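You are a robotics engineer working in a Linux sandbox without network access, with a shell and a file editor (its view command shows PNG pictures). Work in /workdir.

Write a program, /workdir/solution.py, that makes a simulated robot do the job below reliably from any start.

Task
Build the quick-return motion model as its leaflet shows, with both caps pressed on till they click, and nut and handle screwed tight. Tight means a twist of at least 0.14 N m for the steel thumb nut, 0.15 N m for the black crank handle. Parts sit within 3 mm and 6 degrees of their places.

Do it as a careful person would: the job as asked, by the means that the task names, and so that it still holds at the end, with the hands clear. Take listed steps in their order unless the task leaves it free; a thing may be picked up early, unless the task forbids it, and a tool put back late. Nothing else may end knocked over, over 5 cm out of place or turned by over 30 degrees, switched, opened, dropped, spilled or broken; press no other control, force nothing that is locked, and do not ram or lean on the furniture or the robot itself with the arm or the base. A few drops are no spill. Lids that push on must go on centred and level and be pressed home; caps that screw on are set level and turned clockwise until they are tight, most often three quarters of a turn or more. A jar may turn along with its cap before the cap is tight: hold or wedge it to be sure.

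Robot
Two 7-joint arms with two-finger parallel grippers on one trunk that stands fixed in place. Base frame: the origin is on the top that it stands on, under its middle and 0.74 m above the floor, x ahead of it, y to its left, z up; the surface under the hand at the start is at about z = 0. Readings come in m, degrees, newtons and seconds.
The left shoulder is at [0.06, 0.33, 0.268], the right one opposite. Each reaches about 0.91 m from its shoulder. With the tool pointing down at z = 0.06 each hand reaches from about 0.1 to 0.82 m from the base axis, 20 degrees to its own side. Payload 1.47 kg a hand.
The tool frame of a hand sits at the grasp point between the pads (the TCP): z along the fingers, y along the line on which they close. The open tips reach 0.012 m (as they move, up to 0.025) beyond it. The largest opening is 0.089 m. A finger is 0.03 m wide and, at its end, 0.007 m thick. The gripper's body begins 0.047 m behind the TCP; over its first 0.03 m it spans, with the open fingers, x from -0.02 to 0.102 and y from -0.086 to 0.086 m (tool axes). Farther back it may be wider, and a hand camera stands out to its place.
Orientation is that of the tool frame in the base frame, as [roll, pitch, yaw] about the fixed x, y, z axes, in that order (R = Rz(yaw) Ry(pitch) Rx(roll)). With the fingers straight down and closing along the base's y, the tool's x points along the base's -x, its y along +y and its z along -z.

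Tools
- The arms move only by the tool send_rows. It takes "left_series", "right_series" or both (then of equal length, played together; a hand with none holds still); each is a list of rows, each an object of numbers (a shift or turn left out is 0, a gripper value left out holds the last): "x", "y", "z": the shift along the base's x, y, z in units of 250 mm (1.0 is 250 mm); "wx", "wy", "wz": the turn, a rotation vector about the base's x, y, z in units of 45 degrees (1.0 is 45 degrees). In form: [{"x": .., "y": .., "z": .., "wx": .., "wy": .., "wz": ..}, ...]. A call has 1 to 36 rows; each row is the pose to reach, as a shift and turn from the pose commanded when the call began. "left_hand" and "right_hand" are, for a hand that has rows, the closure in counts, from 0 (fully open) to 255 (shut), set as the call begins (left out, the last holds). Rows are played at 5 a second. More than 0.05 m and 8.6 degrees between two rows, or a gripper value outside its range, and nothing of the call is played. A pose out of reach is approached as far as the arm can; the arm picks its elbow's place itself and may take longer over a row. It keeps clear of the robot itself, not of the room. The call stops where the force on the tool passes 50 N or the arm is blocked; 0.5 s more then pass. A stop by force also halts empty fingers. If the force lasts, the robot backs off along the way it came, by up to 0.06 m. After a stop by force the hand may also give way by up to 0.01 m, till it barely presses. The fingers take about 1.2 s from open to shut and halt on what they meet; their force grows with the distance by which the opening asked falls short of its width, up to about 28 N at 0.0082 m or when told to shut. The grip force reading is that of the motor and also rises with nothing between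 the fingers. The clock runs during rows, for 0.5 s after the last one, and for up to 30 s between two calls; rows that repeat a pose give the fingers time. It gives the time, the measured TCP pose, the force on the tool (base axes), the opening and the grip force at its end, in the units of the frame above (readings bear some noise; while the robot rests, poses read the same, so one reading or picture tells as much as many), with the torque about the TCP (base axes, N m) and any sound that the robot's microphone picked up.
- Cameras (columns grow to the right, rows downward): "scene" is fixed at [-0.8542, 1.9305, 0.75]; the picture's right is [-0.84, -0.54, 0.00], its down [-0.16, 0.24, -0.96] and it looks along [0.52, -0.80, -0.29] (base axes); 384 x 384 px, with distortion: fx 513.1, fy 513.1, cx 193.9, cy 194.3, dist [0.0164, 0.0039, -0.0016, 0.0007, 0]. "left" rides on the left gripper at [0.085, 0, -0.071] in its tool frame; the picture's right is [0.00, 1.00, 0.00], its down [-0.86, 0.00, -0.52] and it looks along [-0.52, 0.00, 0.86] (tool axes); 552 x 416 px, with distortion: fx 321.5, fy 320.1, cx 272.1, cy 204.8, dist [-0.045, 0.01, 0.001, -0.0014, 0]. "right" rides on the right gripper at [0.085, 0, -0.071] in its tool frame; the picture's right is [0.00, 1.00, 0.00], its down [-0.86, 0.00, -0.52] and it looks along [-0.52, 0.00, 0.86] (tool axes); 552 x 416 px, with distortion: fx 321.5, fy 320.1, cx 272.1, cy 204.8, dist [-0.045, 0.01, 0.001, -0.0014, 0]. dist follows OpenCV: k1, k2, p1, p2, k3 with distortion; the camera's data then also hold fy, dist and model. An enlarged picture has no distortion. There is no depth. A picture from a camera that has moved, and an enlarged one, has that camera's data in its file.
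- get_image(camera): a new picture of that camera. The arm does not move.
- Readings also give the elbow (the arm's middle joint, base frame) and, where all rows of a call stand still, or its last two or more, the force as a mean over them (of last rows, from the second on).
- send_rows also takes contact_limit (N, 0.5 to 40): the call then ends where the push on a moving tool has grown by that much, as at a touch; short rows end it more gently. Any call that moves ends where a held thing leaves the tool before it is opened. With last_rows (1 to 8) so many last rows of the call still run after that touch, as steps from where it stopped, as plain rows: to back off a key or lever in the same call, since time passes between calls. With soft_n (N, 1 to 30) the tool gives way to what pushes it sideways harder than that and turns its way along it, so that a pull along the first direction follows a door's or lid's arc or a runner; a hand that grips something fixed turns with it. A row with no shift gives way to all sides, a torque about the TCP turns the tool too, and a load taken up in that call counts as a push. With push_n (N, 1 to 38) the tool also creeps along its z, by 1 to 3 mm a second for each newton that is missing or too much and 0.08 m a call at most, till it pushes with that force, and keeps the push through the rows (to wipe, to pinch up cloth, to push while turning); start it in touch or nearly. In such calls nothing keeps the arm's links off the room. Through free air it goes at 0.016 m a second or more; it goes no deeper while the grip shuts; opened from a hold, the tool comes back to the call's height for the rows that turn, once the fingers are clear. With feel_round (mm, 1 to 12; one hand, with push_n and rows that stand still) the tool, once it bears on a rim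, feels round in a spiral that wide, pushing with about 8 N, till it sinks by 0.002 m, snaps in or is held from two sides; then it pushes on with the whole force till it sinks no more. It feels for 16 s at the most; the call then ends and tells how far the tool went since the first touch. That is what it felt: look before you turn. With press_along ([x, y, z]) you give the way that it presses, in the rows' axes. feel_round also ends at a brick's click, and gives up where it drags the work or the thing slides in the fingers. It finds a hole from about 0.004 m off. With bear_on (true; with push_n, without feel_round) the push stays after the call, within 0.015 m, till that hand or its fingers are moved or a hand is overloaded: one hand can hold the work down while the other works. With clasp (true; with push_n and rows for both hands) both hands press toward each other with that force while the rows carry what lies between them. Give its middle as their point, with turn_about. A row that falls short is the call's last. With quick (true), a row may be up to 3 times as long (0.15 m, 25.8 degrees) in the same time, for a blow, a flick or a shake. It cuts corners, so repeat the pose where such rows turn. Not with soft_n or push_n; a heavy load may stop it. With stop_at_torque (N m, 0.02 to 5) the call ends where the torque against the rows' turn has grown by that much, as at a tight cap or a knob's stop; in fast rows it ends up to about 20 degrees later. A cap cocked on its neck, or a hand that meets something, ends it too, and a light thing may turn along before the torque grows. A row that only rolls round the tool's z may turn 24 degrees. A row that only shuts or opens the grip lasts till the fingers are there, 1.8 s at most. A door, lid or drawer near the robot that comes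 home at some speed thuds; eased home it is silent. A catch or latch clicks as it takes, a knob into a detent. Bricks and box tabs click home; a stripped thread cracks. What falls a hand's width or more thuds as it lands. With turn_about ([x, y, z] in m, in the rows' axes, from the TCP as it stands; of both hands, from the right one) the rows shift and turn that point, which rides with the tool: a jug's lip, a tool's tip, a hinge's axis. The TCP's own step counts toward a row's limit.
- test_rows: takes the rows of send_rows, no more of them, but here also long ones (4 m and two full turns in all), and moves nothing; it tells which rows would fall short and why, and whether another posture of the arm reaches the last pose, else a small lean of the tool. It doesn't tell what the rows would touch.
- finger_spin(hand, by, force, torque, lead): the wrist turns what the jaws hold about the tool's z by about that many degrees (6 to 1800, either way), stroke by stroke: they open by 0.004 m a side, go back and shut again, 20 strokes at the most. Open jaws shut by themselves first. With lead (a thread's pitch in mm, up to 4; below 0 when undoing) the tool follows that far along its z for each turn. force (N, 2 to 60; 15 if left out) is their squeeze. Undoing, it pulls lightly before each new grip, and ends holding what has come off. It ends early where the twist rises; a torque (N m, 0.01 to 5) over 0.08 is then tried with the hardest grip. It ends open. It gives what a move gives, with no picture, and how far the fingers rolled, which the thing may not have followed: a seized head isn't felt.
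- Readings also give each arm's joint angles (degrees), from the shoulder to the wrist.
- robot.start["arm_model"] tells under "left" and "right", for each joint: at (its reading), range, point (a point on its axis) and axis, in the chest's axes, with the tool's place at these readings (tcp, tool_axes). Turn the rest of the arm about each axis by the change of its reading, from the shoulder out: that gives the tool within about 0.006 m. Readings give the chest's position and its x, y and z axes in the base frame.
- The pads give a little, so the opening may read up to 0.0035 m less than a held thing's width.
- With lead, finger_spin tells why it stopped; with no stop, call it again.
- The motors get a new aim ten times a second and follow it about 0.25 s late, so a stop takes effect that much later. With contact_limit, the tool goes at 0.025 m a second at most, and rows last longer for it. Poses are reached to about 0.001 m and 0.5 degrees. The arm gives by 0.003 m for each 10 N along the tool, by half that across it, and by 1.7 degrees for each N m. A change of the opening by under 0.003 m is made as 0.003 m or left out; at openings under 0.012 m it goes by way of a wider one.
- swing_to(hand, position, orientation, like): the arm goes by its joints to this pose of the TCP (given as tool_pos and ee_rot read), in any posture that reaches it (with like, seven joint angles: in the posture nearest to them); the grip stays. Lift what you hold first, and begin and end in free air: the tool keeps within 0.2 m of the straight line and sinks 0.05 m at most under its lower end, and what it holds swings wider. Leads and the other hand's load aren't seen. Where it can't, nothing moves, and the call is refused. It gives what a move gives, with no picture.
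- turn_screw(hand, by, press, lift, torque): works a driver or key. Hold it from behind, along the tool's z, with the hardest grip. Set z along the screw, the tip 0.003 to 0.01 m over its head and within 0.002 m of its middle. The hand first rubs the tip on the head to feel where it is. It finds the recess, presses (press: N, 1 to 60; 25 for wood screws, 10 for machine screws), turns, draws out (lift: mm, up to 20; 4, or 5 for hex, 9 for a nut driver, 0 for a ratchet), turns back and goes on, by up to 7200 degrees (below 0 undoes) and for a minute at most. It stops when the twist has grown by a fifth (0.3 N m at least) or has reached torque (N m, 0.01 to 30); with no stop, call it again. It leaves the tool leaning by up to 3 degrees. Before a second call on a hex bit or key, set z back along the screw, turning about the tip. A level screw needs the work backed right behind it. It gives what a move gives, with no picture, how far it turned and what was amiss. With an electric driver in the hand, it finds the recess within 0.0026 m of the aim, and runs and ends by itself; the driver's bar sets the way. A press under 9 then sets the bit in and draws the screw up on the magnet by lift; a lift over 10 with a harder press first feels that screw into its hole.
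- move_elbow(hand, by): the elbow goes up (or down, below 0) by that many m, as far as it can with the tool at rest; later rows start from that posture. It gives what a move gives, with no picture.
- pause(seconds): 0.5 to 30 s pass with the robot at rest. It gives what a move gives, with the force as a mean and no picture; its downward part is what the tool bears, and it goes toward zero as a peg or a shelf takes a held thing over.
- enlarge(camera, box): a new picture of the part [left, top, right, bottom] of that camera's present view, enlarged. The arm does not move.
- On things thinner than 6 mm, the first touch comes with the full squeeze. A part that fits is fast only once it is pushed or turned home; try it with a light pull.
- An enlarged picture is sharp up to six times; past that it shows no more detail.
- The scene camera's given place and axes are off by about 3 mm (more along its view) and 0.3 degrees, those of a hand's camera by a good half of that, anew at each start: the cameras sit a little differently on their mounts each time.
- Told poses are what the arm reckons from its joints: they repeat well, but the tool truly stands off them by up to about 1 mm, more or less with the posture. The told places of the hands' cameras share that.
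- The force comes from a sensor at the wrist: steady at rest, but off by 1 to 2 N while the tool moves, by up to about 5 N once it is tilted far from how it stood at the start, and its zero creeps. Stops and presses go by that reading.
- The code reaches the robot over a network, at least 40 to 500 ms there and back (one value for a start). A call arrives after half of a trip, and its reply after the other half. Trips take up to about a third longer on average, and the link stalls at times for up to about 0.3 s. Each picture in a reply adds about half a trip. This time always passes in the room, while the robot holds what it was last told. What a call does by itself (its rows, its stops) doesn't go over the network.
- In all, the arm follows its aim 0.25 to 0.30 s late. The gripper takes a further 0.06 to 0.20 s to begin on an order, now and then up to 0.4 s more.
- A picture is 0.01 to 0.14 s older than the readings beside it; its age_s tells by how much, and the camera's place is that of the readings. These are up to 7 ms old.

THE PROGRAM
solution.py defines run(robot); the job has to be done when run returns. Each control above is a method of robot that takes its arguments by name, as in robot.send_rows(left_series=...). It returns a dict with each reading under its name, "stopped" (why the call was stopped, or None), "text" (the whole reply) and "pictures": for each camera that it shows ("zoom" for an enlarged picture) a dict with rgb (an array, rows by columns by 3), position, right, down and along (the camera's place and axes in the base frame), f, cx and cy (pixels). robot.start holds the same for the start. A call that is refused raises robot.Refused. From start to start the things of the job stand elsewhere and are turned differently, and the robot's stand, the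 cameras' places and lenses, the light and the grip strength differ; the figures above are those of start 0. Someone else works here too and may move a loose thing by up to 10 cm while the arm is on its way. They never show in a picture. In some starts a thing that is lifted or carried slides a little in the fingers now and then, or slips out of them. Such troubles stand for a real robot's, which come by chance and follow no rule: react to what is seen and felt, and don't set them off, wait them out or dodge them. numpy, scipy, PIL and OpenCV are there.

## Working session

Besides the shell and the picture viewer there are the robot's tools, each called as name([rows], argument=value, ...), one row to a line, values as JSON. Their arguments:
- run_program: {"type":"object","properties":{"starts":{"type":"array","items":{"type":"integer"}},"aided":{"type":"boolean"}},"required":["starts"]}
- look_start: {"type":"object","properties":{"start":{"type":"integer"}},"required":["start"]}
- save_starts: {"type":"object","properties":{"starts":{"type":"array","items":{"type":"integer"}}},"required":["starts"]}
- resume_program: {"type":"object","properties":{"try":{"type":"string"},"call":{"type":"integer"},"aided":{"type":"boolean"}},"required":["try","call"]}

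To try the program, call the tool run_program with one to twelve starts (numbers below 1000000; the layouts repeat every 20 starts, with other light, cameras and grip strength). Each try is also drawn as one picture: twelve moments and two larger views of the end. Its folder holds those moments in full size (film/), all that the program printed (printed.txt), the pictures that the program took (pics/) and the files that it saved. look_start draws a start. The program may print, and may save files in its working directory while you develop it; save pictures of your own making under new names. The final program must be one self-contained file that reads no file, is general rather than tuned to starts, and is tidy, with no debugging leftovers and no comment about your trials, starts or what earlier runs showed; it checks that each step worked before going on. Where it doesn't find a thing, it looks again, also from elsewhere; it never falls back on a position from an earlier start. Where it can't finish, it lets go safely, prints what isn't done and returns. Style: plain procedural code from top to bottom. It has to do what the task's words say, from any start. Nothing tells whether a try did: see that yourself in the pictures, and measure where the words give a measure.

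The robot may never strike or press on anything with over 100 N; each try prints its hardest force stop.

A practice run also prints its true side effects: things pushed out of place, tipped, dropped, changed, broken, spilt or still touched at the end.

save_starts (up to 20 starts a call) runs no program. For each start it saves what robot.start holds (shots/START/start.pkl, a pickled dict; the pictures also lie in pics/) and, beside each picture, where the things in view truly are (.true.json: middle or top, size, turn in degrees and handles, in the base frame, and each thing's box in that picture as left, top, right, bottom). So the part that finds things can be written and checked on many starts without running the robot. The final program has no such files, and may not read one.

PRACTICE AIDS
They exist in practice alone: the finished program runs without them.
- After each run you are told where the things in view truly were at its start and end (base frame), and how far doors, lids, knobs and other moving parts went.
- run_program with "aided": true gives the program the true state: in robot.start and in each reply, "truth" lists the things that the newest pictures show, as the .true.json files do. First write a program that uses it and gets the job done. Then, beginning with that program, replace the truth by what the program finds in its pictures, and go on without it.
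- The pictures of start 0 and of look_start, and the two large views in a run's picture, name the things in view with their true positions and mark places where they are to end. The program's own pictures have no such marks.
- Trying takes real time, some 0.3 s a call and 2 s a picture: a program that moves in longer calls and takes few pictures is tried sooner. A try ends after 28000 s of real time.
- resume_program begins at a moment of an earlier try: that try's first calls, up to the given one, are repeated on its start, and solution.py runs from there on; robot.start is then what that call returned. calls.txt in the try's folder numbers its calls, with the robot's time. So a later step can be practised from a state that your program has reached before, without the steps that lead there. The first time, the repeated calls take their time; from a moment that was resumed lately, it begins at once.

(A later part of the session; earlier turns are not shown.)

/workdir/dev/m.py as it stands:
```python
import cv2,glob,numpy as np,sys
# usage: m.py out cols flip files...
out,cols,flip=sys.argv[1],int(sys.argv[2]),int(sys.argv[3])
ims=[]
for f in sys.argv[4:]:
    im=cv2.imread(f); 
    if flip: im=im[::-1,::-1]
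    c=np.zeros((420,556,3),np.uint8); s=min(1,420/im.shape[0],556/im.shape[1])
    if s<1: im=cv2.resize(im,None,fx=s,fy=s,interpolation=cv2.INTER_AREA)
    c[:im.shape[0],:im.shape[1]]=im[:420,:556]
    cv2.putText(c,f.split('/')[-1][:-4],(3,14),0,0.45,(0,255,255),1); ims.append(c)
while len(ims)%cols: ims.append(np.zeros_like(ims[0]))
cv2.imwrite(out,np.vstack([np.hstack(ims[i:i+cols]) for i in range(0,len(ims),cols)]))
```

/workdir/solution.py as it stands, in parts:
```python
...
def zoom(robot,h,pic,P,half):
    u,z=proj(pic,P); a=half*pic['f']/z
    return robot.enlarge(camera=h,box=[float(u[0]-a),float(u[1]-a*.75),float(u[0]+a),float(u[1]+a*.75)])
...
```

```bash
cd /workdir; ls runs/008_start0/pics/*.png | xargs -n1 basename | tr '\n' ' '; python3 dev/m.py v/a.png 4 1 runs/008_start0/pics/*zoom.png $(ls runs/008_start0/pics/*left.png | tail -2); for f in runs/008_start0/pics/*zoom.json; do cat $f; echo; done | cut -c1-220
```

```text
000_left.png 000_right.png 000_scene.png 008_zoom.png 011_zoom.png 013_zoom.png 014_zoom.png 015_left.png 019_zoom.png 022_zoom.png 024_zoom.png 025_zoom.png 026_left.png {"position": [0.3503, 0.2005, 0.17], "right": [1.0, -0.0048, 0.0008], "down": [-0.0008, -0.0009, 1.0], "along": [-0.0048, -1.0, -0.0009], "f": 798.8, "cx": 275.6, "cy": 126.0, "age_s": 0.055}
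{"position": [0.3503, 0.2005, 0.17], "right": [1.0, -0.0047, 0.0008], "down": [-0.0009, -0.0009, 1.0], "along": [-0.0047, -1.0, -0.0009], "f": 798.8, "cx": 275.6, "cy": 126.0, "age_s": 0.03}
{"position": [0.3503, 0.2005, 0.17], "right": [1.0, -0.0047, 0.0008], "down": [-0.0008, -0.0009, 1.0], "along": [-0.0047, -1.0, -0.0009], "f": 798.8, "cx": 275.6, "cy": 126.0, "age_s": 0.033}
{"position": [0.3503, 0.2005, 0.17], "right": [1.0, -0.0047, 0.0009], "down": [-0.0009, -0.0009, 1.0], "along": [-0.0047, -1.0, -0.0009], "f": 1967.5, "cx": 276.1, "cy": 340.1, "age_s": 0.045}
{"position": [0.3503, 0.2005, 0.17], "right": [1.0, -0.0047, 0.0008], "down": [-0.0008, -0.0009, 1.0], "along": [-0.0047, -1.0, -0.0009], "f": 798.8, "cx": 275.6, "cy": 126.0, "age_s": 0.03}
{"position": [0.3503, 0.2005, 0.17], "right": [1.0, -0.0047, 0.0008], "down": [-0.0008, -0.0009, 1.0], "along": [-0.0047, -1.0, -0.0009], "f": 798.8, "cx": 275.6, "cy": 126.0, "age_s": 0.039}
{"position": [0.3503, 0.2005, 0.17], "right": [1.0, -0.0047, 0.0009], "down": [-0.0009, -0.0009, 1.0], "along": [-0.0047, -1.0, -0.0009], "f": 798.8, "cx": 275.6, "cy": 126.0, "age_s": 0.052}
{"position": [0.3503, 0.2005, 0.17], "right": [1.0, -0.0047, 0.0008], "down": [-0.0008, -0.0009, 1.0], "along": [-0.0047, -1.0, -0.0009], "f": 1967.5, "cx": 276.1, "cy": 340.1, "age_s": 0.054}
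```

View /workdir/v/a.png

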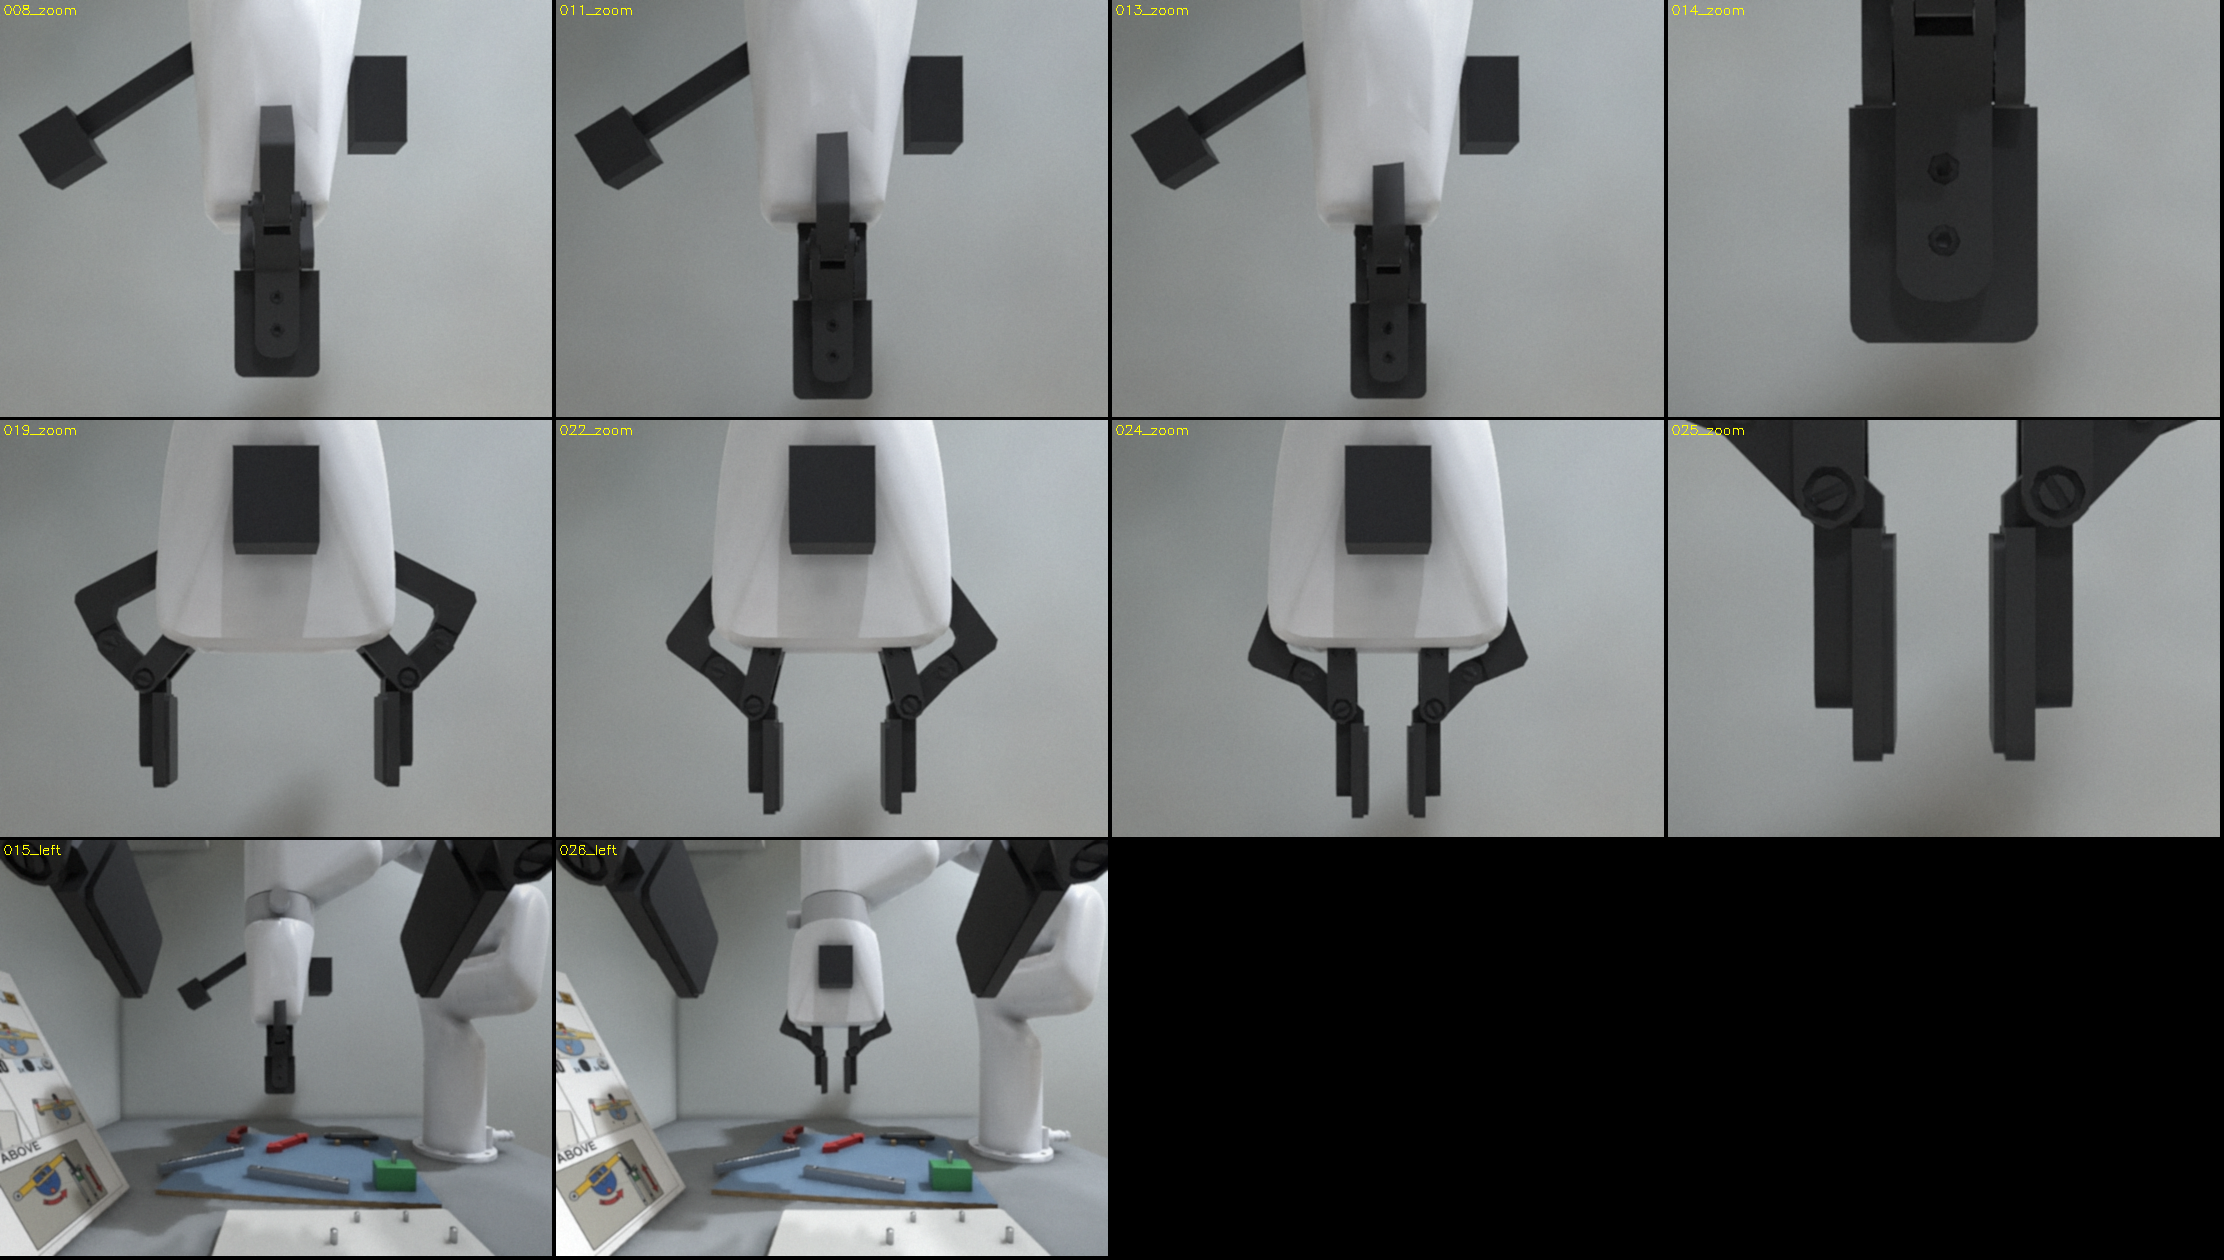

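```bash
cd /workdir
mkdir -p src; cat > src/10_geom.py <<'E'
"""Builds the quick-return motion model. Lengths are in mm, angles in degrees, poses are 4 x 4 matrices."""
import itertools
from types import SimpleNamespace as Record

import cv2
import numpy as np
from scipy.spatial import cKDTree
from scipy.spatial.transform import Rotation

X, Y, Z = np.eye(3)


# ---------------------------------------------------------------- poses

def unit(v):
    v = np.asarray(v, float)
    return v / np.maximum(np.linalg.norm(v, axis=-1, keepdims=True), 1e-12)


def turn(axis, angle):
    return Rotation.from_rotvec(unit(axis) * angle, degrees=True).as_matrix()


def pose(position=(0, 0, 0), axes=np.eye(3)):
    result = np.eye(4)
    result[:3, :3], result[:3, 3] = axes, position
    return result


def inverse(frame):
    return pose(-frame[:3, :3].T @ frame[:3, 3], frame[:3, :3].T)


def place(frame, points):
    return np.asarray(points, float) @ frame[:3, :3].T + frame[:3, 3]


def shifted(frame, shift):
    return pose(frame[:3, 3] + shift, frame[:3, :3])


def turned_about(frame, point, rotation):
    return pose(point + rotation @ (frame[:3, 3] - point), rotation @ frame[:3, :3])


def angle_between(a, b):
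    return float(np.degrees(np.arccos(np.clip(unit(a) @ unit(b), -1, 1))))


def turn_size(rotation):
    return float(np.degrees(np.arccos(np.clip((np.trace(rotation) - 1) / 2, -1, 1))))


def turn_onto(a, b):
    """The smallest rotation that takes direction a to direction b."""
    axis = np.cross(a, b)
    if np.linalg.norm(axis) < 1e-9:
        axis = np.cross(a, X if abs(a[0]) < 0.9 else Y)
    return turn(axis, angle_between(a, b))


def heading(direction):
    return float(np.degrees(np.arctan2(direction[1], direction[0])))


# ---------------------------------------------------------------- shapes

def arc(centre, radius, first, last, count):
    angles = np.radians(np.linspace(first, last, count))
    return np.c_[centre[0] + radius * np.cos(angles), centre[1] + radius * np.sin(angles)]


def rectangle(length, width, radius=0.0):
    """A counter-clockwise outline with rounded corners."""
    x, y = length / 2 - radius + 1e-3, width / 2 - radius + 1e-3
    count = 1 if radius == 0 else 4 if radius < 3 else 9
    corners = [(x, y), (-x, y), (-x, -y), (x, -y)]
    return np.vstack([arc(c, radius, 90 * i, 90 * i + 90, count) for i, c in enumerate(corners)])


def bevelled(bottom, top, bevel, grow=0.0):
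    return [(grow - bevel, bottom), (grow, bottom + bevel), (grow, top - bevel), (grow - bevel, top)]


def solid(outline, profile, colour, at=(0, 0), ends=(-1, 1), hole=False):
    """An outline swept along z. The profile lists (growth, z); without an outline the growth is a radius.

    ends tells which way the faces look that adjoin the first and the last ring.
    """
    body = Record(profile=np.array(profile, float), colour=colour, at=np.array(at, float), ends=ends, hole=hole,
                  round=outline is None)
    if body.round:
        count = 96 if body.profile[:, 0].max() > 20 else 48 if body.profile[:, 0].max() > 5 else 24
        body.corners = np.zeros((count, 2))
        body.sides = arc((0, 0), 1, 180 / count, 360 + 180 / count, count + 1)[:-1]
    else:
        body.corners = np.array(outline, float)
        body.sides = unit(np.roll(body.corners, -1, 0) - body.corners) @ [[0, -1], [1, 0]]
        body.origin = body.corners.min(0) - 3
        body.grid = max(0.1, np.ptp(body.corners, axis=0).max() / 1000)
        size = np.ceil((body.corners.max(0) + 3 - body.origin) / body.grid).astype(int)
        filled = np.zeros(size[::-1], np.uint8)
        cv2.fillPoly(filled, [np.round((body.corners - body.origin) / body.grid * 16).astype(np.int32)], 1, shift=4)
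        body.distance = body.grid * (cv2.distanceTransform(1 - filled, cv2.DIST_L2, 5)
                                     - cv2.distanceTransform(filled, cv2.DIST_L2, 5) + filled)
    before = np.roll(body.sides, 1, 0)
    body.mitre = (body.sides + before) / (1 + (body.sides * before).sum(1, keepdims=True))
    return body


def peg(radius, bottom, top, at=(0, 0), bevel=1.0):
    return solid(None, [(radius, bottom), (radius, top - bevel), (radius - bevel, top)], "steel", at, (1, 1))


def bore(radius, bottom, top, at=(0, 0), bevel=0.3):
    return solid(None, bevelled(bottom, top, bevel, 0) * np.array([-1, 1]) + [radius, 0], None, at, hole=True)


def within(body, points, margin):
    """Which points lie inside the body, grown by the margin."""
    z = points[..., 2]
    found = (z > body.profile[0, 1] - margin) & (z < body.profile[-1, 1] + margin)
    flat = points[found][:, :2] - body.at
    if body.round:
        distance = np.hypot(flat[:, 0], flat[:, 1])
    else:
        cell = np.clip(np.round((flat - body.origin) / body.grid), 0, np.array(body.distance.shape[::-1]) - 1)
        distance = body.distance[cell[:, 1].astype(int), cell[:, 0].astype(int)]
    found[found] = distance < np.interp(z[found], body.profile[:, 1], body.profile[:, 0]) + margin
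    return found


def inside(bodies, points, margin=0.0):
    found = np.zeros(points.shape[:-1], bool)
    for body in bodies:
        if not body.hole:
            found |= within(body, points, margin)
    for body in bodies:
        if body.hole:
            found &= ~within(body, points, -margin + 0.02)
    return found


def spread(starts, ends, step):
    """Points along segments, with the number of each point's segment and the length that it stands for."""
    lengths = np.linalg.norm(ends - starts, axis=1)
    counts = np.where(lengths > 0.01, np.maximum(np.round(lengths / step), 1), 0).astype(int)
    index = np.repeat(np.arange(len(starts)), counts)
    share = (np.arange(len(index)) - (np.cumsum(counts) - counts)[index] + 0.5) / counts[index]
    return starts[index] + share[:, None] * (ends - starts)[index], index, lengths[index] / counts[index]


def edges_and_skin(body, step):
    """Rows of (point, tangent, two face normals, length) along the edges, and of (point, normal) on the faces."""
    count, edges, skin = len(body.corners), [], []
    rings = [np.c_[body.at + body.corners + grow * body.mitre, np.full(count, z)] for grow, z in body.profile]
    faces = [np.tile(Z * body.ends[0], (count, 1))]
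    for grow, rise in np.diff(body.profile, axis=0):
        faces.append(unit(np.c_[rise * body.sides, np.full(count, -grow)]) * (-1 if body.hole else 1))
    faces.append(np.tile(Z * body.ends[1], (count, 1)))
    for k, ring in enumerate(rings):
        ahead = np.roll(ring, -1, 0)
        points, i, length = spread(ring, ahead, step)
        edges.append(np.c_[points, unit(ahead - ring)[i], faces[k][i], faces[k + 1][i], length])
        if k + 1 < len(rings):
            upper = rings[k + 1]
            points, i, length = spread(ring, upper, step)
            edges.append(np.c_[points, unit(upper - ring)[i], faces[k + 1][i], faces[k + 1][i - 1], length])
            levels = max(1, round(np.linalg.norm(upper - ring, axis=1).mean() / step))
            for share in (np.arange(levels) + 0.5) / levels:
                level = ring + share * (upper - ring)
                points, i, length = spread(level, np.roll(level, -1, 0), step)
                keep = np.diff(np.floor(np.cumsum(length) / step), prepend=0) > 0
                skin.append(np.c_[points, faces[k + 1][i]][keep])
    for ring, sign, end in ((rings[0], -1, body.ends[0]), (rings[-1], 1, body.ends[1])):
        if sign == end and not body.hole:
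            spans = [np.arange(lo + step / 3, hi, step) for lo, hi in zip(ring.min(0)[:2], ring.max(0)[:2])]
            points = np.array(np.meshgrid(*spans, [ring[0, 2]])).reshape(3, -1).T
            points = points[within(body, points - 0.01 * sign * Z, 0.0)]
            skin.append(np.c_[points, np.tile(Z * sign, (len(points), 1))])
    return np.vstack(edges), np.vstack(skin)


def shape(bodies, step):
    """A model to fit to pictures and to check for collisions."""
    edges, skin, edge_colours, skin_colours = [], [], [], []
    for body in bodies:
        e, s = edges_and_skin(body, step)
        e = e[~inside(bodies, e[:, :3] + 0.3 * unit(e[:, 6:9] + e[:, 9:12]))]
        s = s[~inside(bodies, s[:, :3] + 0.3 * s[:, 3:]) & inside(bodies, s[:, :3] - 0.3 * s[:, 3:])]
        edges.append(e)
        skin.append(s)
        edge_colours += [body.colour == bodies[0].colour] * len(e)
        skin_colours += [body.colour == bodies[0].colour] * len(s)
    edges, skin = np.vstack(edges), np.vstack(skin)
    low, high = edges[:, :3].min(0), edges[:, :3].max(0)
    return Record(bodies=bodies, colour=bodies[0].colour, step=step, centre=(low + high) / 2,
                  radius=float(np.linalg.norm(edges[:, :3] - (low + high) / 2, axis=1).max()),
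                  edge=edges[:, :3], tangent=edges[:, 3:6], face_a=edges[:, 6:9], face_b=edges[:, 9:12],
                  length=edges[:, 12], crease=(edges[:, 6:9] * edges[:, 9:12]).sum(1) < 0.88,
                  edge_coloured=np.array(edge_colours), skin=skin[:, :3], normal=skin[:, 3:],
                  skin_coloured=np.array(skin_colours))
E
cat > src/30_fit.py <<'E'


# ---------------------------------------------------------------- fitting shapes to pictures

TO_OPPONENT = np.array([[0.3, 0.45, 0.25], [0.8, -0.8, 0.0], [0.4, 0.4, -0.8]], np.float32)


def make_view(rgb, camera, focal, centre, free=None):
    """A pinhole picture. camera is its pose (right, down, along); free marks the pixels that show the scene."""
    return Record(rgb=rgb, camera=camera, focal=focal, centre=np.array(centre, float), slopes={}, likeness={},
                  free=np.ones(rgb.shape[:2], np.uint8) if free is None else free)


def project(view, points):
    local = (points - view.camera[:3, 3]) @ view.camera[:3, :3]
    depth = np.maximum(local[..., 2], 1.0)
    return view.centre + view.focal * local[..., :2] / depth[..., None], depth


def sample(image, pixels):
    grid = pixels.astype(np.float32)
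    if grid.ndim == 2:
        return sample(image, grid[:, None])[:, 0]
    return cv2.remap(image, grid, None, cv2.INTER_LINEAR, borderMode=cv2.BORDER_CONSTANT, borderValue=0)


def slopes(view, level):
    """Gradients of brightness and two colour differences, and the brightness, on a picture halved level times."""
    if level not in view.slopes:
        image = view.rgb.astype(np.float32) @ TO_OPPONENT.T
        for _ in range(level):
            image = cv2.pyrDown(image)
        image = cv2.GaussianBlur(image, (0, 0), 0.8 if level == 0 else 0.5)
        view.slopes[level] = (cv2.Scharr(image, -1, 1, 0) / 32, cv2.Scharr(image, -1, 0, 1) / 32,
                              cv2.GaussianBlur(image[..., 0], (0, 0), 2.0))
    return view.slopes[level]


def hidden(model, points, eye):
    """Which points of the model's own frame lie behind the model as seen from the eye."""
    reach = np.r_[np.geomspace(0.5, 8, 8), np.arange(10, min(2 * model.radius, 80), 3.0)]
    return inside(model.bodies, points[:, None] + unit(eye - points)[:, None] * reach[:, None], -0.1).any(1)


def visible(model, frame, view, points, others):
    """Which points of the model's frame show in the view, past the model itself and the other things."""
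    world = place(frame, points)
    pixels = project(view, world)[0]
    shown = sample(view.free, pixels) > 0 if len(points) else np.zeros(0, bool)
    for cover, where in [(model, frame), *others]:
        back = inverse(where)
        shown[shown] = ~hidden(cover, place(back, world[shown]), place(back, view.camera[:3, 3]))
    return shown


def edges_in_view(model, frame, view, others=(), most=500):
    """The numbers of the edge points that show, and which of them are on the outline."""
    sight = place(inverse(frame), view.camera[:3, 3]) - model.edge
    a, b = (sight * model.face_a).sum(1) > 0, (sight * model.face_b).sum(1) > 0
    end_on = np.abs((unit(sight) * model.tangent).sum(1)) > 0.97
    index = np.flatnonzero(((a != b) | (a & model.crease)) & ~end_on)
    index = index[sample(view.free, project(view, place(frame, model.edge[index]))[0]) > 0] if len(index) else index
    index = index[::1 + len(index) // (2 * most)]
    lifted = model.edge[index] + 0.15 * unit(model.face_a[index] + model.face_b[index])
    index = index[visible(model, frame, view, lifted, others)]
    return index, (a != b)[index]


def match_edges(model, frame, view, index, reach):
    """Looks across each edge point for the picture's nearest clear edge, up to about reach mm away."""
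    points = place(frame, model.edge[index])
    pixels, depth = project(view, points)
    run = project(view, points + 0.1 * model.tangent[index] @ frame[:3, :3].T)[0] - pixels
    along = unit(run)
    across = along @ [[0, -1], [1, 0]]
    scale = view.focal / np.median(depth)
    level = int(np.clip(np.log2(max(reach * scale / 4, 1)), 0, 3))
    span = max(reach * scale / 2 ** level, 2.0)
    offsets = np.arange(-np.ceil(span) - 1, np.ceil(span) + 1.1, 1.0)
    grid = pixels[:, None] / 2 ** level + offsets[:, None] * across[:, None]
    gx, gy, bright = slopes(view, level)
    gx, gy = sample(gx, grid), sample(gy, grid)
    normal, tangent = across.astype(np.float32)[:, None, None], along.astype(np.float32)[:, None, None]
    crossing = np.linalg.norm(gx * normal[..., 0] + gy * normal[..., 1], axis=2)
    running = np.linalg.norm(gx * tangent[..., 0] + gy * tangent[..., 1], axis=2)
    floor = 1.2 + 0.012 * sample(bright, pixels / 2 ** level)[:, None]
    clear = np.maximum(crossing - 1.5 * running - 0.3 * floor, 0)
    clear = clear / (clear + floor)
    peak = (crossing[:, 1:-1] >= crossing[:, :-2]) & (crossing[:, 1:-1] > crossing[:, 2:])
    merit = peak * clear[:, 1:-1] * np.exp(-0.5 * (offsets[1:-1] / (0.7 * span)) ** 2)
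    rows, best = np.arange(len(index)), merit.argmax(1) + 1
    left, mid, right = crossing[rows, best - 1], crossing[rows, best], crossing[rows, best + 1]
    fine = np.clip(0.5 * (left - right) / np.minimum(left - 2 * mid + right, -1e-6), -0.5, 0.5)
    sight = (pixels - view.centre) / view.focal
    direction = np.c_[across, -(across * sight).sum(1)] @ view.camera[:3, :3].T
    return Record(points=points, direction=direction, clear=clear[rows, best] * (merit.max(1) > 0),
                  miss=(offsets[best] + fine) * 2 ** level * depth / view.focal, scale=scale,
                  length=model.length[index] * np.linalg.norm(run, axis=1) * depth / view.focal * 10)


def refine(model, frame, views, reaches, others=(), prior=None):
    """Moves the pose till the model's edges lie on the pictures' edges.

    prior is (pose, 6 x 6 stiffness) for the shift of the model's centre and its turn in radians.
    """
    for reach in reaches:
        shown = [(view, *edges_in_view(model, frame, view, others)) for view in views]
        for _ in range(3):
            centre = place(frame, model.centre)
            rows, misses, weights = [np.zeros((0, 6))], [[]], [[]]
            for view, index, outline in shown:
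                if len(index) > 5:
                    m = match_edges(model, frame, view, index, reach)
                    rows.append(np.c_[m.direction, np.cross(m.points - centre, m.direction)])
                    misses.append(m.miss)
                    weights.append(m.clear * np.minimum(m.length, 1.0) * np.where(outline, 1.0, 0.6))
            rows, misses, weights = np.vstack(rows), np.concatenate(misses), np.concatenate(weights)
            stiffness, pull = np.diag([0.05] * 3 + [0.05 * model.radius ** 2] * 3), np.zeros(6)
            if prior is not None:
                stiffness = stiffness + prior[1]
                pull = prior[1] @ np.r_[place(prior[0], model.centre) - centre,
                                        Rotation.from_matrix(prior[0][:3, :3] @ frame[:3, :3].T).as_rotvec()]
            step = np.zeros(6)
            for softness in (0.6, 0.35, 0.25):
                robust = weights / (1 + ((misses - rows @ step) / (softness * reach)) ** 2) ** 2
                step = np.linalg.solve(rows.T * robust @ rows + stiffness, rows.T * robust @ misses + pull)
            frame = shifted(turned_about(frame, centre, Rotation.from_rotvec(step[3:]).as_matrix()), step[:3])
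            if np.linalg.norm(step[:3]) + model.radius * np.linalg.norm(step[3:]) < 0.08 * reach:
                break
    return frame
E
cat > dev/cal.py <<'E'
import json,glob,sys
for f in ['10_geom','30_fit']: exec(open(f'/workdir/src/{f}.py').read())
def load(png):
    j=json.load(open(png[:-4]+'.json')); rgb=cv2.imread(png)[:,:,::-1].copy()
    R=Rotation.from_matrix(np.array([j['right'],j['down'],j['along']]).T).as_matrix()
    return make_view(rgb,pose(np.array(j['position'])*1000,R),j['f'],(j['cx'],j['cy']))
def draw(view,items,k=2,others=()):
    im=cv2.resize(view.rgb[:,:,::-1],None,fx=k,fy=k,interpolation=cv2.INTER_CUBIC)
    for model,T in items:
        idx,out=edges_in_view(model,T,view,others,most=3000)
        px=(project(view,place(T,model.edge[idx]))[0]+0.5)*k-0.5
        for p,o in zip(px,out): cv2.circle(im,(int(round(p[0]*16)),int(round(p[1]*16))),14,(0,0,255) if o else (0,255,0),-1,cv2.LINE_AA,4)
    return im
def back(view,px,z):
    d=view.camera[:3,:3]@np.r_[(np.array(px,float)-view.centre)/view.focal,1]; c=view.camera[:3,3]
    return c+d*(z-c[2])/d[2]
def Zs(run): return sorted(glob.glob(f'/workdir/runs/{run}/pics/*zoom.png'))
E
python3 - <<'E'
exec(open('/workdir/dev/cal.py').read())
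z=Zs('005_start0')
def fl(px,ox,oy): return (551-(px[0]-ox),416-(px[1]-oy))
v=load(z[22]); print(v.rgb.shape)
# curved arrow corners (flipped montage coords)
pts=dict(tip=(639,1081),b1=(703,987),n1=(716,1012),n2=(733,1064),b2=(744,1090),t1=(1016,1076),t2=(984,1114),h1=(771,1025),h2=(966,1067),o1=(820,995),o2=(900,1008),o3=(960,1034),i1=(820,1047),i2=(900,1062),i3=(950,1087))
for k,p in pts.items(): print(k,back(v,fl(p,556,840),20).round(1))
v=load(z[21])
pts=dict(tip1=(137,922),tip2=(415,1177),a=(226,938),b=(162,1008),c=(211,957),d=(179,989),e=(391,1093),f=(327,1161),h1=(219,997),h2=(333,1101))
for k,p in pts.items(): print(k,back(v,fl(p,0,840),20).round(1))
E
```

```text
(417, 552, 3)
tip [ 418.7 -346.6   20. ]
b1 [ 442.  -362.4   20. ]
n1 [ 435.8 -365.6   20. ]
n2 [ 423.  -369.8   20. ]
b2 [ 416.6 -372.6   20. ]
t1 [ 420.1 -439.9   20. ]
t2 [ 410.7 -432.    20. ]
h1 [ 432.7 -379.2   20. ]
h2 [ 422.3 -427.5   20. ]
o1 [ 440.1 -391.3   20. ]
o2 [ 436.9 -411.1   20. ]
o3 [ 430.5 -426.    20. ]
i1 [ 427.2 -391.4   20. ]
i2 [ 423.6 -411.2   20. ]
i3 [ 417.4 -423.6   20. ]
tip1 [ 369.7 -298.7   20. ]
tip2 [ 296.9 -377.8   20. ]
a [ 365.  -324.1   20. ]
b [ 345.1 -305.8   20. ]
c [ 359.6 -319.8   20. ]
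d [ 350.5 -310.7   20. ]
e [ 320.8 -371.    20. ]
f [ 301.5 -352.8   20. ]
h1 [ 348.2 -322.1   20. ]
h2 [ 318.5 -354.5   20. ]
```

```bash
cd /workdir; cat > dev/par.py <<'E'
def cyl(profile,colour,at=(0,0),ends=(-1,1)): return solid(None,profile,colour,at,ends)
def stud(p,bottom,at):
    return cyl([(4,bottom),(4,p['sh']-p['shb']),(4-p['shb'],p['sh']),(3,p['sh']+.01),(3,p['top']-p['tb']),(3-p['tb'],p['top'])],'steel',at,(1,1))
def wheel(p): return [cyl(bevelled(0,p['t'],p['b'],44),'blue'),
    solid(rectangle(p['bl']+p['bw'],p['bw'],p['bw']/2),[(0,p['t']),(0,p['h']-p['bb']),(-p['bb'],p['h'])],'blue',(p['bx'],0),(1,1)),
    stud(p,p['h'],(p['r'],0)),bore(p['hr'],0,p['h'],(0,0),p['hb']),bore(p['tr'],0,p['t'],(-p['tx'],0),p['hb'])]
def pin(p): return [cyl([(8,p['a']),(8,p['top']-p['b']),(8-p['b'],p['top'])],'orange'),cyl([(p['r']-p['c'],0),(p['r'],p['c']),(p['r'],p['a'])],'steel',ends=(-1,-1))]
def arm(p):
    w,W,r=p['w']/2,p['W']/2,p['r']
    up=np.vstack([arc((p['L'],0),w,0,90,7),[(p['b'],w)],arc((p['b']-r,W-r),r,0,90,5),arc((p['a']+r,W-r),r,90,180,5),[(p['a'],w)],arc((0,0),w,90,180,7)])
    o=np.vstack([up,(up*[1,-1])[-2:0:-1]])
    return [solid(o,bevelled(0,p['t'],p['bv']),'yellow'),peg(3,p['t'],p['top'],(p['L'],0)),bore(p['hr'],0,p['t'],(0,0),p['bv']),
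       solid(rectangle(p['sb']-p['sa'],p['sw']),bevelled(0,p['t'],-p['bv']),None,((p['sa']+p['sb'])/2,0),hole=True)]
def block(p):
    s,b,i,c=p['s'],p['b'],p['i'],p['c']; h=p['h']
    return [solid(rectangle(20,20),[(-i-c,0),(-i,c),(-i,s),(-b,s+.01),(0,s+b),(0,h-s-b),(-b,h-s-.01),(-i,h-s),(-i,h-c),(-i-c,h)],'brass'),bore(p['hr'],0,h,(0,0),p['hb'])]
def rail(p): return [solid(rectangle(p['L'],p['w'],p['r']),bevelled(0,p['h'],p['b']),'steel')]+[bore(p['hr'],0,p['h'],(x,0),p['hb']) for x in (-p['x'],p['x'])]
def ram(p): return [solid(rectangle(44,p['w']),[(-p['c'],0),(0,p['c']),(0,p['h']-p['b']),(-p['b'],p['h'])],'green'),peg(3,p['h'],p['top'])]
def link(p): return [solid(rectangle(p['L'],p['w'],p['w']/2),bevelled(0,p['h'],p['b']),'black')]+[bore(p['hr'],0,p['h'],(x,0),p['hb']) for x in (-p['x'],p['x'])]
def cap(p): return [cyl([(8-p['c'],0),(8,p['c']),(8,p['h']-p['b']),(8-p['b'],p['h'])],'white'),
    solid(None,[(p['hr']+p['hb'],0),(p['hr'],p['hb']),(p['hr'],9)],None,ends=(-1,-1),hole=True)]
def nut(p): return [cyl([(p['r']-.3,p['a']),(p['r'],p['a']+.3),(p['r'],p['h']-p['b']),(p['r']-p['b'],p['h'])],'steel'),cyl([(p['cr']-p['cb'],0),(p['cr'],p['cb']),(p['cr'],p['a'])],'steel',ends=(-1,-1)),bore(p['hr'],0,p['h'],(0,0),p['hb'])]
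def handle(p): return [cyl([(p['r0']-.3,0),(p['r0'],.3),(p['r0'],p['a']),(p['r1'],p['a']+.3),(p['r1'],p['h']-p['bz']),(p['r1']-p['b'],p['h'])],'black')]
def double(p):
    up=np.array([(p['L'],0),(p['a'],p['W']),(p['a'],p['w']),(-p['a'],p['w']),(-p['a'],p['W'])])
    return [solid(np.vstack([up,-up]),bevelled(0,p['h'],p['b']),'red')]+[bore(p['hr'],0,p['h'],(x,0),p['hb']) for x in (-p['x'],p['x'])]
def curved(p):
    R,w,W=p['R'],p['w'],p['W']; pol=lambda r,a: arc((0,0),r,a,a,1)
    o=np.vstack([arc((0,0),R+w,p['a0'],p['a1'],16),pol(R+W,p['a1']),pol(p['Rt'],p['at']),pol(R-W,p['a1']),arc((0,0),R-w,p['a1'],p['a0'],16)])
    return [solid(o,bevelled(0,p['h'],p['b']),'red')]+[bore(p['hr'],0,p['h'],pol(R,a)[0],p['hb']) for a in (p['h0'],p['h1'])]
def board(p):
    z=p['z']; A=(p['ax'],p['ay']); Pv=(p['px'],p['py'])
    pegs=[(p['x0'],p['y0']),(p['x1'],p['y0']),(p['x0'],p['y1']),(p['x1'],p['y1']),(p['x2'],p['y2']),(p['x2'],p['y3'])]
    return [solid(rectangle(p['L'],p['W'],p['cr']),[(0,0),(0,z-p['b']),(-p['b'],z)],'white'),
      cyl([(p['wr'],z),(p['wr'],p['wz'])],'black',A,(1,1)),peg(4,p['wz'],p['az'],A),
      cyl([(p['pr'],z),(p['pr'],p['pz']-p['pb']),(p['pr']-p['pb'],p['pz'])],'black',Pv,(1,1)),stud(p,p['pz'],Pv),
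      solid(None,[(p['hr'],z-10),(p['hr'],z-p['hb']),(p['hr']+p['hb'],z)],None,(p['hx'],p['hy']),(1,1),True)]+\
      [peg(3,z,p['rz'],a) for a in pegs[:4]]+[peg(p['r2'],z,p['qz'],a) for a in pegs[4:]+[(p['cx0'],p['cy0']),(p['cx1'],p['cy1'])]]
PAR=dict(
 wheel=dict(t=8,b=.4,bl=22,bw=24,bx=11,h=17,bb=.3,sh=27,shb=.5,top=38,tb=1,r=22,hr=4.3,hb=.3,tr=3.3,tx=33),
 pin=dict(a=19,top=35,b=1,r=3,c=1),
 arm=dict(w=18,W=35,r=6,L=207,a=64,b=146,t=8,bv=.4,top=23,hr=4.3,sa=70,sb=140,sw=21),
 block=dict(s=1,b=.4,i=1,c=.3,h=10,hr=4.3,hb=.3),
 rail=dict(L=128,w=12,r=1,h=14,b=.5,hr=3.3,hb=.5,x=49),
 ram=dict(w=26,c=.3,h=30,b=.8,top=44),
 link=dict(L=93,w=18,h=6,b=.4,hr=3.4,hb=.4,x=37.5),
 cap=dict(c=.5,h=13,b=1.5,hr=3.2,hb=.6),
 nut=dict(r=10.8,a=3,h=13,b=.3,cr=8,cb=.5,hr=3.2,hb=.7),
 handle=dict(r0=12.8,a=11,r1=12.5,h=22,bz=3,b=3),
 double=dict(L=54,a=34,W=14,w=6.5,h=12,b=.3,hr=2.9,hb=.3,x=22),
 curved=dict(R=64,w=6.5,W=14,a0=-135,a1=-72,Rt=64,at=-52,h=12,b=.3,hr=2.9,hb=.3,h0=-126,h1=-80),
 board=dict(L=316,W=212,cr=4,z=17,b=.6,ax=-30.5,ay=32,px=-134,py=32,wr=12,wz=20,az=36,pr=13,pz=37,pb=.3,sh=45,shb=.5,top=56,tb=1,hr=3.3,hb=.3,hx=-30.5,hy=-1,
    x0=65,x1=104,y0=12,y1=-86,x2=136,y2=-15,y3=-59,rz=28,r2=2.5,qz=26,cx0=-68,cy0=-20,cx1=-20,cy1=-31))
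STEP=dict(wheel=1.5,arm=1.5,board=1.5,rail=1,double=1,curved=1,link=1,ram=1)
def mk(n,p=None): return shape(globals()[n](p or PAR[n]),STEP.get(n,0.7))
def calibrate(n,obs,free,reaches=(1.5,1,.6,.4,.3,.3),sig=0.7):
    """obs: list of [view,T]; each pose is tied to its first value along the line of sight"""
    p=PAR[n]; p0=dict(p); T0=[o[1].copy() for o in obs]
    for reach in reaches:
        m=mk(n); D=[]
        key=lambda m: np.c_[m.edge,4*m.face_a,4*m.face_b]
        for k in free:
            q=dict(p); q[k]+=0.05; m2=mk(n,q); d,i=cKDTree(key(m2)).query(key(m))
            dd=m2.edge[i]-m.edge; dd-=m2.tangent[i]*(dd*m2.tangent[i]).sum(1,keepdims=True); dd/=0.05
            dd[np.linalg.norm(dd,axis=1)>2.2]=0; D.append(dd)
        D=np.array(D); N=len(free)+6*len(obs); rows=[];ms=[];ws=[]
        H=np.zeros((N,N)); g=np.zeros(N)
        for j,(v,T) in enumerate(obs):
            idx,out=edges_in_view(m,T,v,most=3000); r=match_edges(m,T,v,idx,reach); c=place(T,m.centre)
            J=np.zeros((len(idx),N)); J[:,:len(free)]=np.einsum('kmi,mi->mk',D[:,idx]@T[:3,:3].T,r.direction)
            s=len(free)+6*j; J[:,s:s+6]=np.c_[r.direction,np.cross(r.points-c,r.direction)]
            rows.append(J); ms.append(r.miss); ws.append(r.clear*np.minimum(r.length,1))
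            K=np.diag([0.02,.02,.3,30,30,1]); H[s:s+6,s:s+6]+=K
            g[s:s+6]+=K@np.r_[place(T0[j],m.centre)-c,Rotation.from_matrix(T0[j][:3,:3]@T[:3,:3].T).as_rotvec()]
        J=np.vstack(rows); ms=np.concatenate(ms); ws=np.concatenate(ws); st=np.zeros(N)
        for i,k in enumerate(free): H[i,i]+=0.1; g[i]+=0.1*(p0[k]-p[k])
        for so in (.6,.35,.25):
            w=ws/(1+((ms-J@st)/(so*reach))**2)**2; st=np.linalg.solve(J.T*w@J+H,J.T*w@ms+g)
        for i,k in enumerate(free): p[k]+=st[i]
        for j,o in enumerate(obs):
            s=st[len(free)+6*j:][:6]; o[1]=shifted(turned_about(o[1],place(o[1],m.centre),Rotation.from_rotvec(s[3:]).as_matrix()),s[:3])
    print(n,' '.join(f'{k}={p[k]:.2f}' for k in free))
    m=mk(n)
    for v,T in obs: print('   ',place(T,m.centre).round(1),Rotation.from_matrix(T[:3,:3]).as_euler('xyz',degrees=True).round(1))
    return [draw(v,[(m,T)],1.5) if 0 else draw(v,[(m,T)],2)[:832,:1104] for v,T in obs]
def init(n,files,c,R):
    m=mk(n); obs=[]
    for f in files:
        v=load(f); T=pose(np.array(c)-R@m.centre,R)
        T=refine(m,T,[v],[4,3,2,1.5,1],prior=(T,np.diag([.05,.05,5,3e3,3e3,10]))); obs.append([v,T])
    return obs
def sheet(ims,cols=2,out='/workdir/v/a.png',k=1):
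    ims=[cv2.copyMakeBorder(i,0,max(0,ims[0].shape[0]-i.shape[0]),0,max(0,ims[0].shape[1]-i.shape[1]),0)[:ims[0].shape[0],:ims[0].shape[1]] for i in ims]
    while len(ims)%cols: ims=ims+[np.zeros_like(ims[0])]
    im=np.vstack([np.hstack(ims[i:i+cols]) for i in range(0,len(ims),cols)])
    cv2.imwrite(out,cv2.resize(im,None,fx=k,fy=k,interpolation=cv2.INTER_AREA))
E
cat > dev/c1.py <<'E'
exec(open('/workdir/dev/cal.py').read()); exec(open('/workdir/dev/par.py').read())
a=Zs('005_start0'); b=Zs('007_start0'); c=Zs('007_start1'); d=Zs('007_start11'); e=Zs('007_start17'); f=Zs('004_start0')
I=np.eye(3); F=turn(X,180); al=lambda n,ex=(): [k for k in PAR[n] if k not in ex]
ims=[]
ims+=calibrate('wheel',init('wheel',[a[0],b[0],a[9]],(306,329,27),turn(Z,76)),al('wheel'))[:2]
ims+=calibrate('pin',init('pin',[a[1],b[1]],(239,410,25.5),I)+init('pin',e,(378,43,17.5),F),al('pin'))[1:2]
ims+=calibrate('cap',init('cap',[a[3],a[12]],(319,569,6.5),I)+init('cap',[c[0],c[2]],(226,234,6.5),F),al('cap'))[3:]
ims+=calibrate('nut',init('nut',[a[7],b[5]],(454,275,14.5),I),al('nut'))[1:]
ims+=calibrate('handle',init('handle',[a[6],b[4]],(434,329,19),I),al('handle'))[1:]
ims+=calibrate('block',init('block',[c[1],c[3]],(290,290,13),turn(Z,-7))+init('block',d[:3],(500,252,10),turn(Z,2)@turn(X,90)),al('block'))[1:4]
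sheet(ims,3,k=0.6)
ims=[]
ims+=calibrate('ram',init('ram',[a[19],b[9]],(216,-174,30),turn(Z,-5)),al('ram'))[1:]
ims+=calibrate('link',init('link',[a[20],b[10]],(227,-348,21),turn(Z,-7)),al('link'))[1:]
ims+=calibrate('rail',init('rail',[a[18],b[11]],(331,-186,15),turn(Z,-22)),al('rail'))[1:]
ims+=calibrate('double',init('double',[a[21]],(334,-340,14),turn(Z,47)),al('double',['h']))
ims+=calibrate('curved',init('curved',[a[22]],(427,-394,14),turn(Z,91)),al('curved',['h','h0']))
ims+=calibrate('arm',init('arm',[a[4],a[5],b[3],a[13]],(410,437,25),turn(Z,11)@turn(X,21)),al('arm'))
sheet(ims,3,'/workdir/v/b.png',k=0.6)
E
time python3 dev/c1.py
```

```text
wheel t=7.29 b=-0.05 bl=21.65 bw=23.98 bx=11.03 h=17.09 bb=0.00 sh=27.18 shb=-0.05 top=38.08 tb=0.98 r=22.15 hr=4.31 hb=-0.05 tr=3.42 tx=33.20
    [304.6 328.9  27.4] [ 0.4 -0.1 76.6]
    [304.5 330.2  27.4] [-0.   0.2 76.6]
    [303.8 329.4  27.3] [ 0.   0.1 76.4]
pin a=19.05 top=35.14 b=0.98 r=3.01 c=1.17
    [238.1 409.5  25.7] [-0.1  0.  -0. ]
    [238.2 409.9  25.3] [-0.2  0.1  4.4]
    [378.9  43.6  17.5] [-180.     0.2   -0. ]
    [379.4  44.1  17.6] [ 1.799e+02 -1.000e-01 -2.500e+00]
cap c=0.03 h=12.67 b=1.51 hr=3.11 hb=0.19
    [317.5 569.4   6.5] [-0.   0.1 -0. ]
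    [318.2 568.9   6.5] [ 0.1 -0.1  2.1]
    [225.4 234.7   6.7] [-179.9    0.7   -0. ]
    [229.4 233.6   6.4] [-179.9    0.     1.8]
nut r=10.56 a=2.86 h=12.96 b=0.02 cr=7.49 cb=0.13 hr=3.31 hb=0.66
    [452.9 275.4  14.5] [ 0.2 -0.2  4.5]
    [452.7 276.5  14.4] [ 0.5 -0.   2.3]
handle r0=12.91 a=10.75 r1=12.42 h=22.07 bz=3.05 b=3.00
    [432.4 329.3  19.1] [-0.1 -0.1  3. ]
    [432.6 330.8  18.9] [ 0.2  0.2 -1.1]
block s=0.64 b=0.29 i=0.02 c=0.62 h=9.09 hr=4.43 hb=0.02
    [289.1 290.7  12.4] [-0.2 -0.3 -7. ]
    [294.1 289.5  12.6] [ 2.2 -0.2 -6.8]
    [500.6 248.3  10. ] [90.3 -0.  18.8]
    [500.  247.9  10.1] [90.1 -0.1 31.7]
    [499.  249.5  10.1] [ 90.2   0.1 -40.6]
ram w=26.04 c=0.69 h=29.64 b=0.80 top=44.60
    [ 215.3 -173.    30.7] [-0.  -0.  -5.4]
    [ 216.9 -172.    29.9] [ 0.  -0.1 -5.4]
link L=93.09 w=17.84 h=5.41 b=0.00 hr=3.28 hb=0.01 x=37.59
    [ 226.1 -346.8   20.9] [-1.3  0.9 -7.3]
    [ 228.  -346.8   20.7] [-1.  -0.1 -7.3]
rail L=127.85 w=11.16 r=0.52 h=13.92 b=0.00 hr=3.34 hb=0.09 x=48.12
    [ 329.5 -184.6   14.8] [ -0.4  -0.8 -22.2]
    [ 331.1 -183.9   14.9] [ -4.7  -0.2 -22. ]
double L=54.20 a=33.99 W=12.85 w=6.49 b=0.00 hr=2.90 hb=0.00 x=22.13
    [ 333.3 -338.1   13.9] [-0.1  0.1 47.3]
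curved R=63.75 w=6.55 W=14.05 a0=-134.98 a1=-72.23 Rt=65.98 at=-51.23 b=0.07 hr=3.35 hb=0.60 h1=-80.04
    [ 427.4 -391.1   14.2] [-0.9  0.4 93.7]
arm w=20.12 W=35.05 r=6.75 L=207.61 a=63.54 b=145.73 t=7.39 bv=0.00 top=22.82 hr=4.26 sa=70.73 sb=139.20 sw=20.92
    [409.2 437.5  25.2] [19.8 -0.7 11.4]
    [405.5 436.6  25.2] [19.8  0.1 11.4]
    [407.3 437.   25.1] [19.7  0.4 10.8]
    [404.8 436.1  25.1] [20.6 -0.4 11.7]
real	0m9.241s
user	0m10.887s
sys	0m0.223s
```

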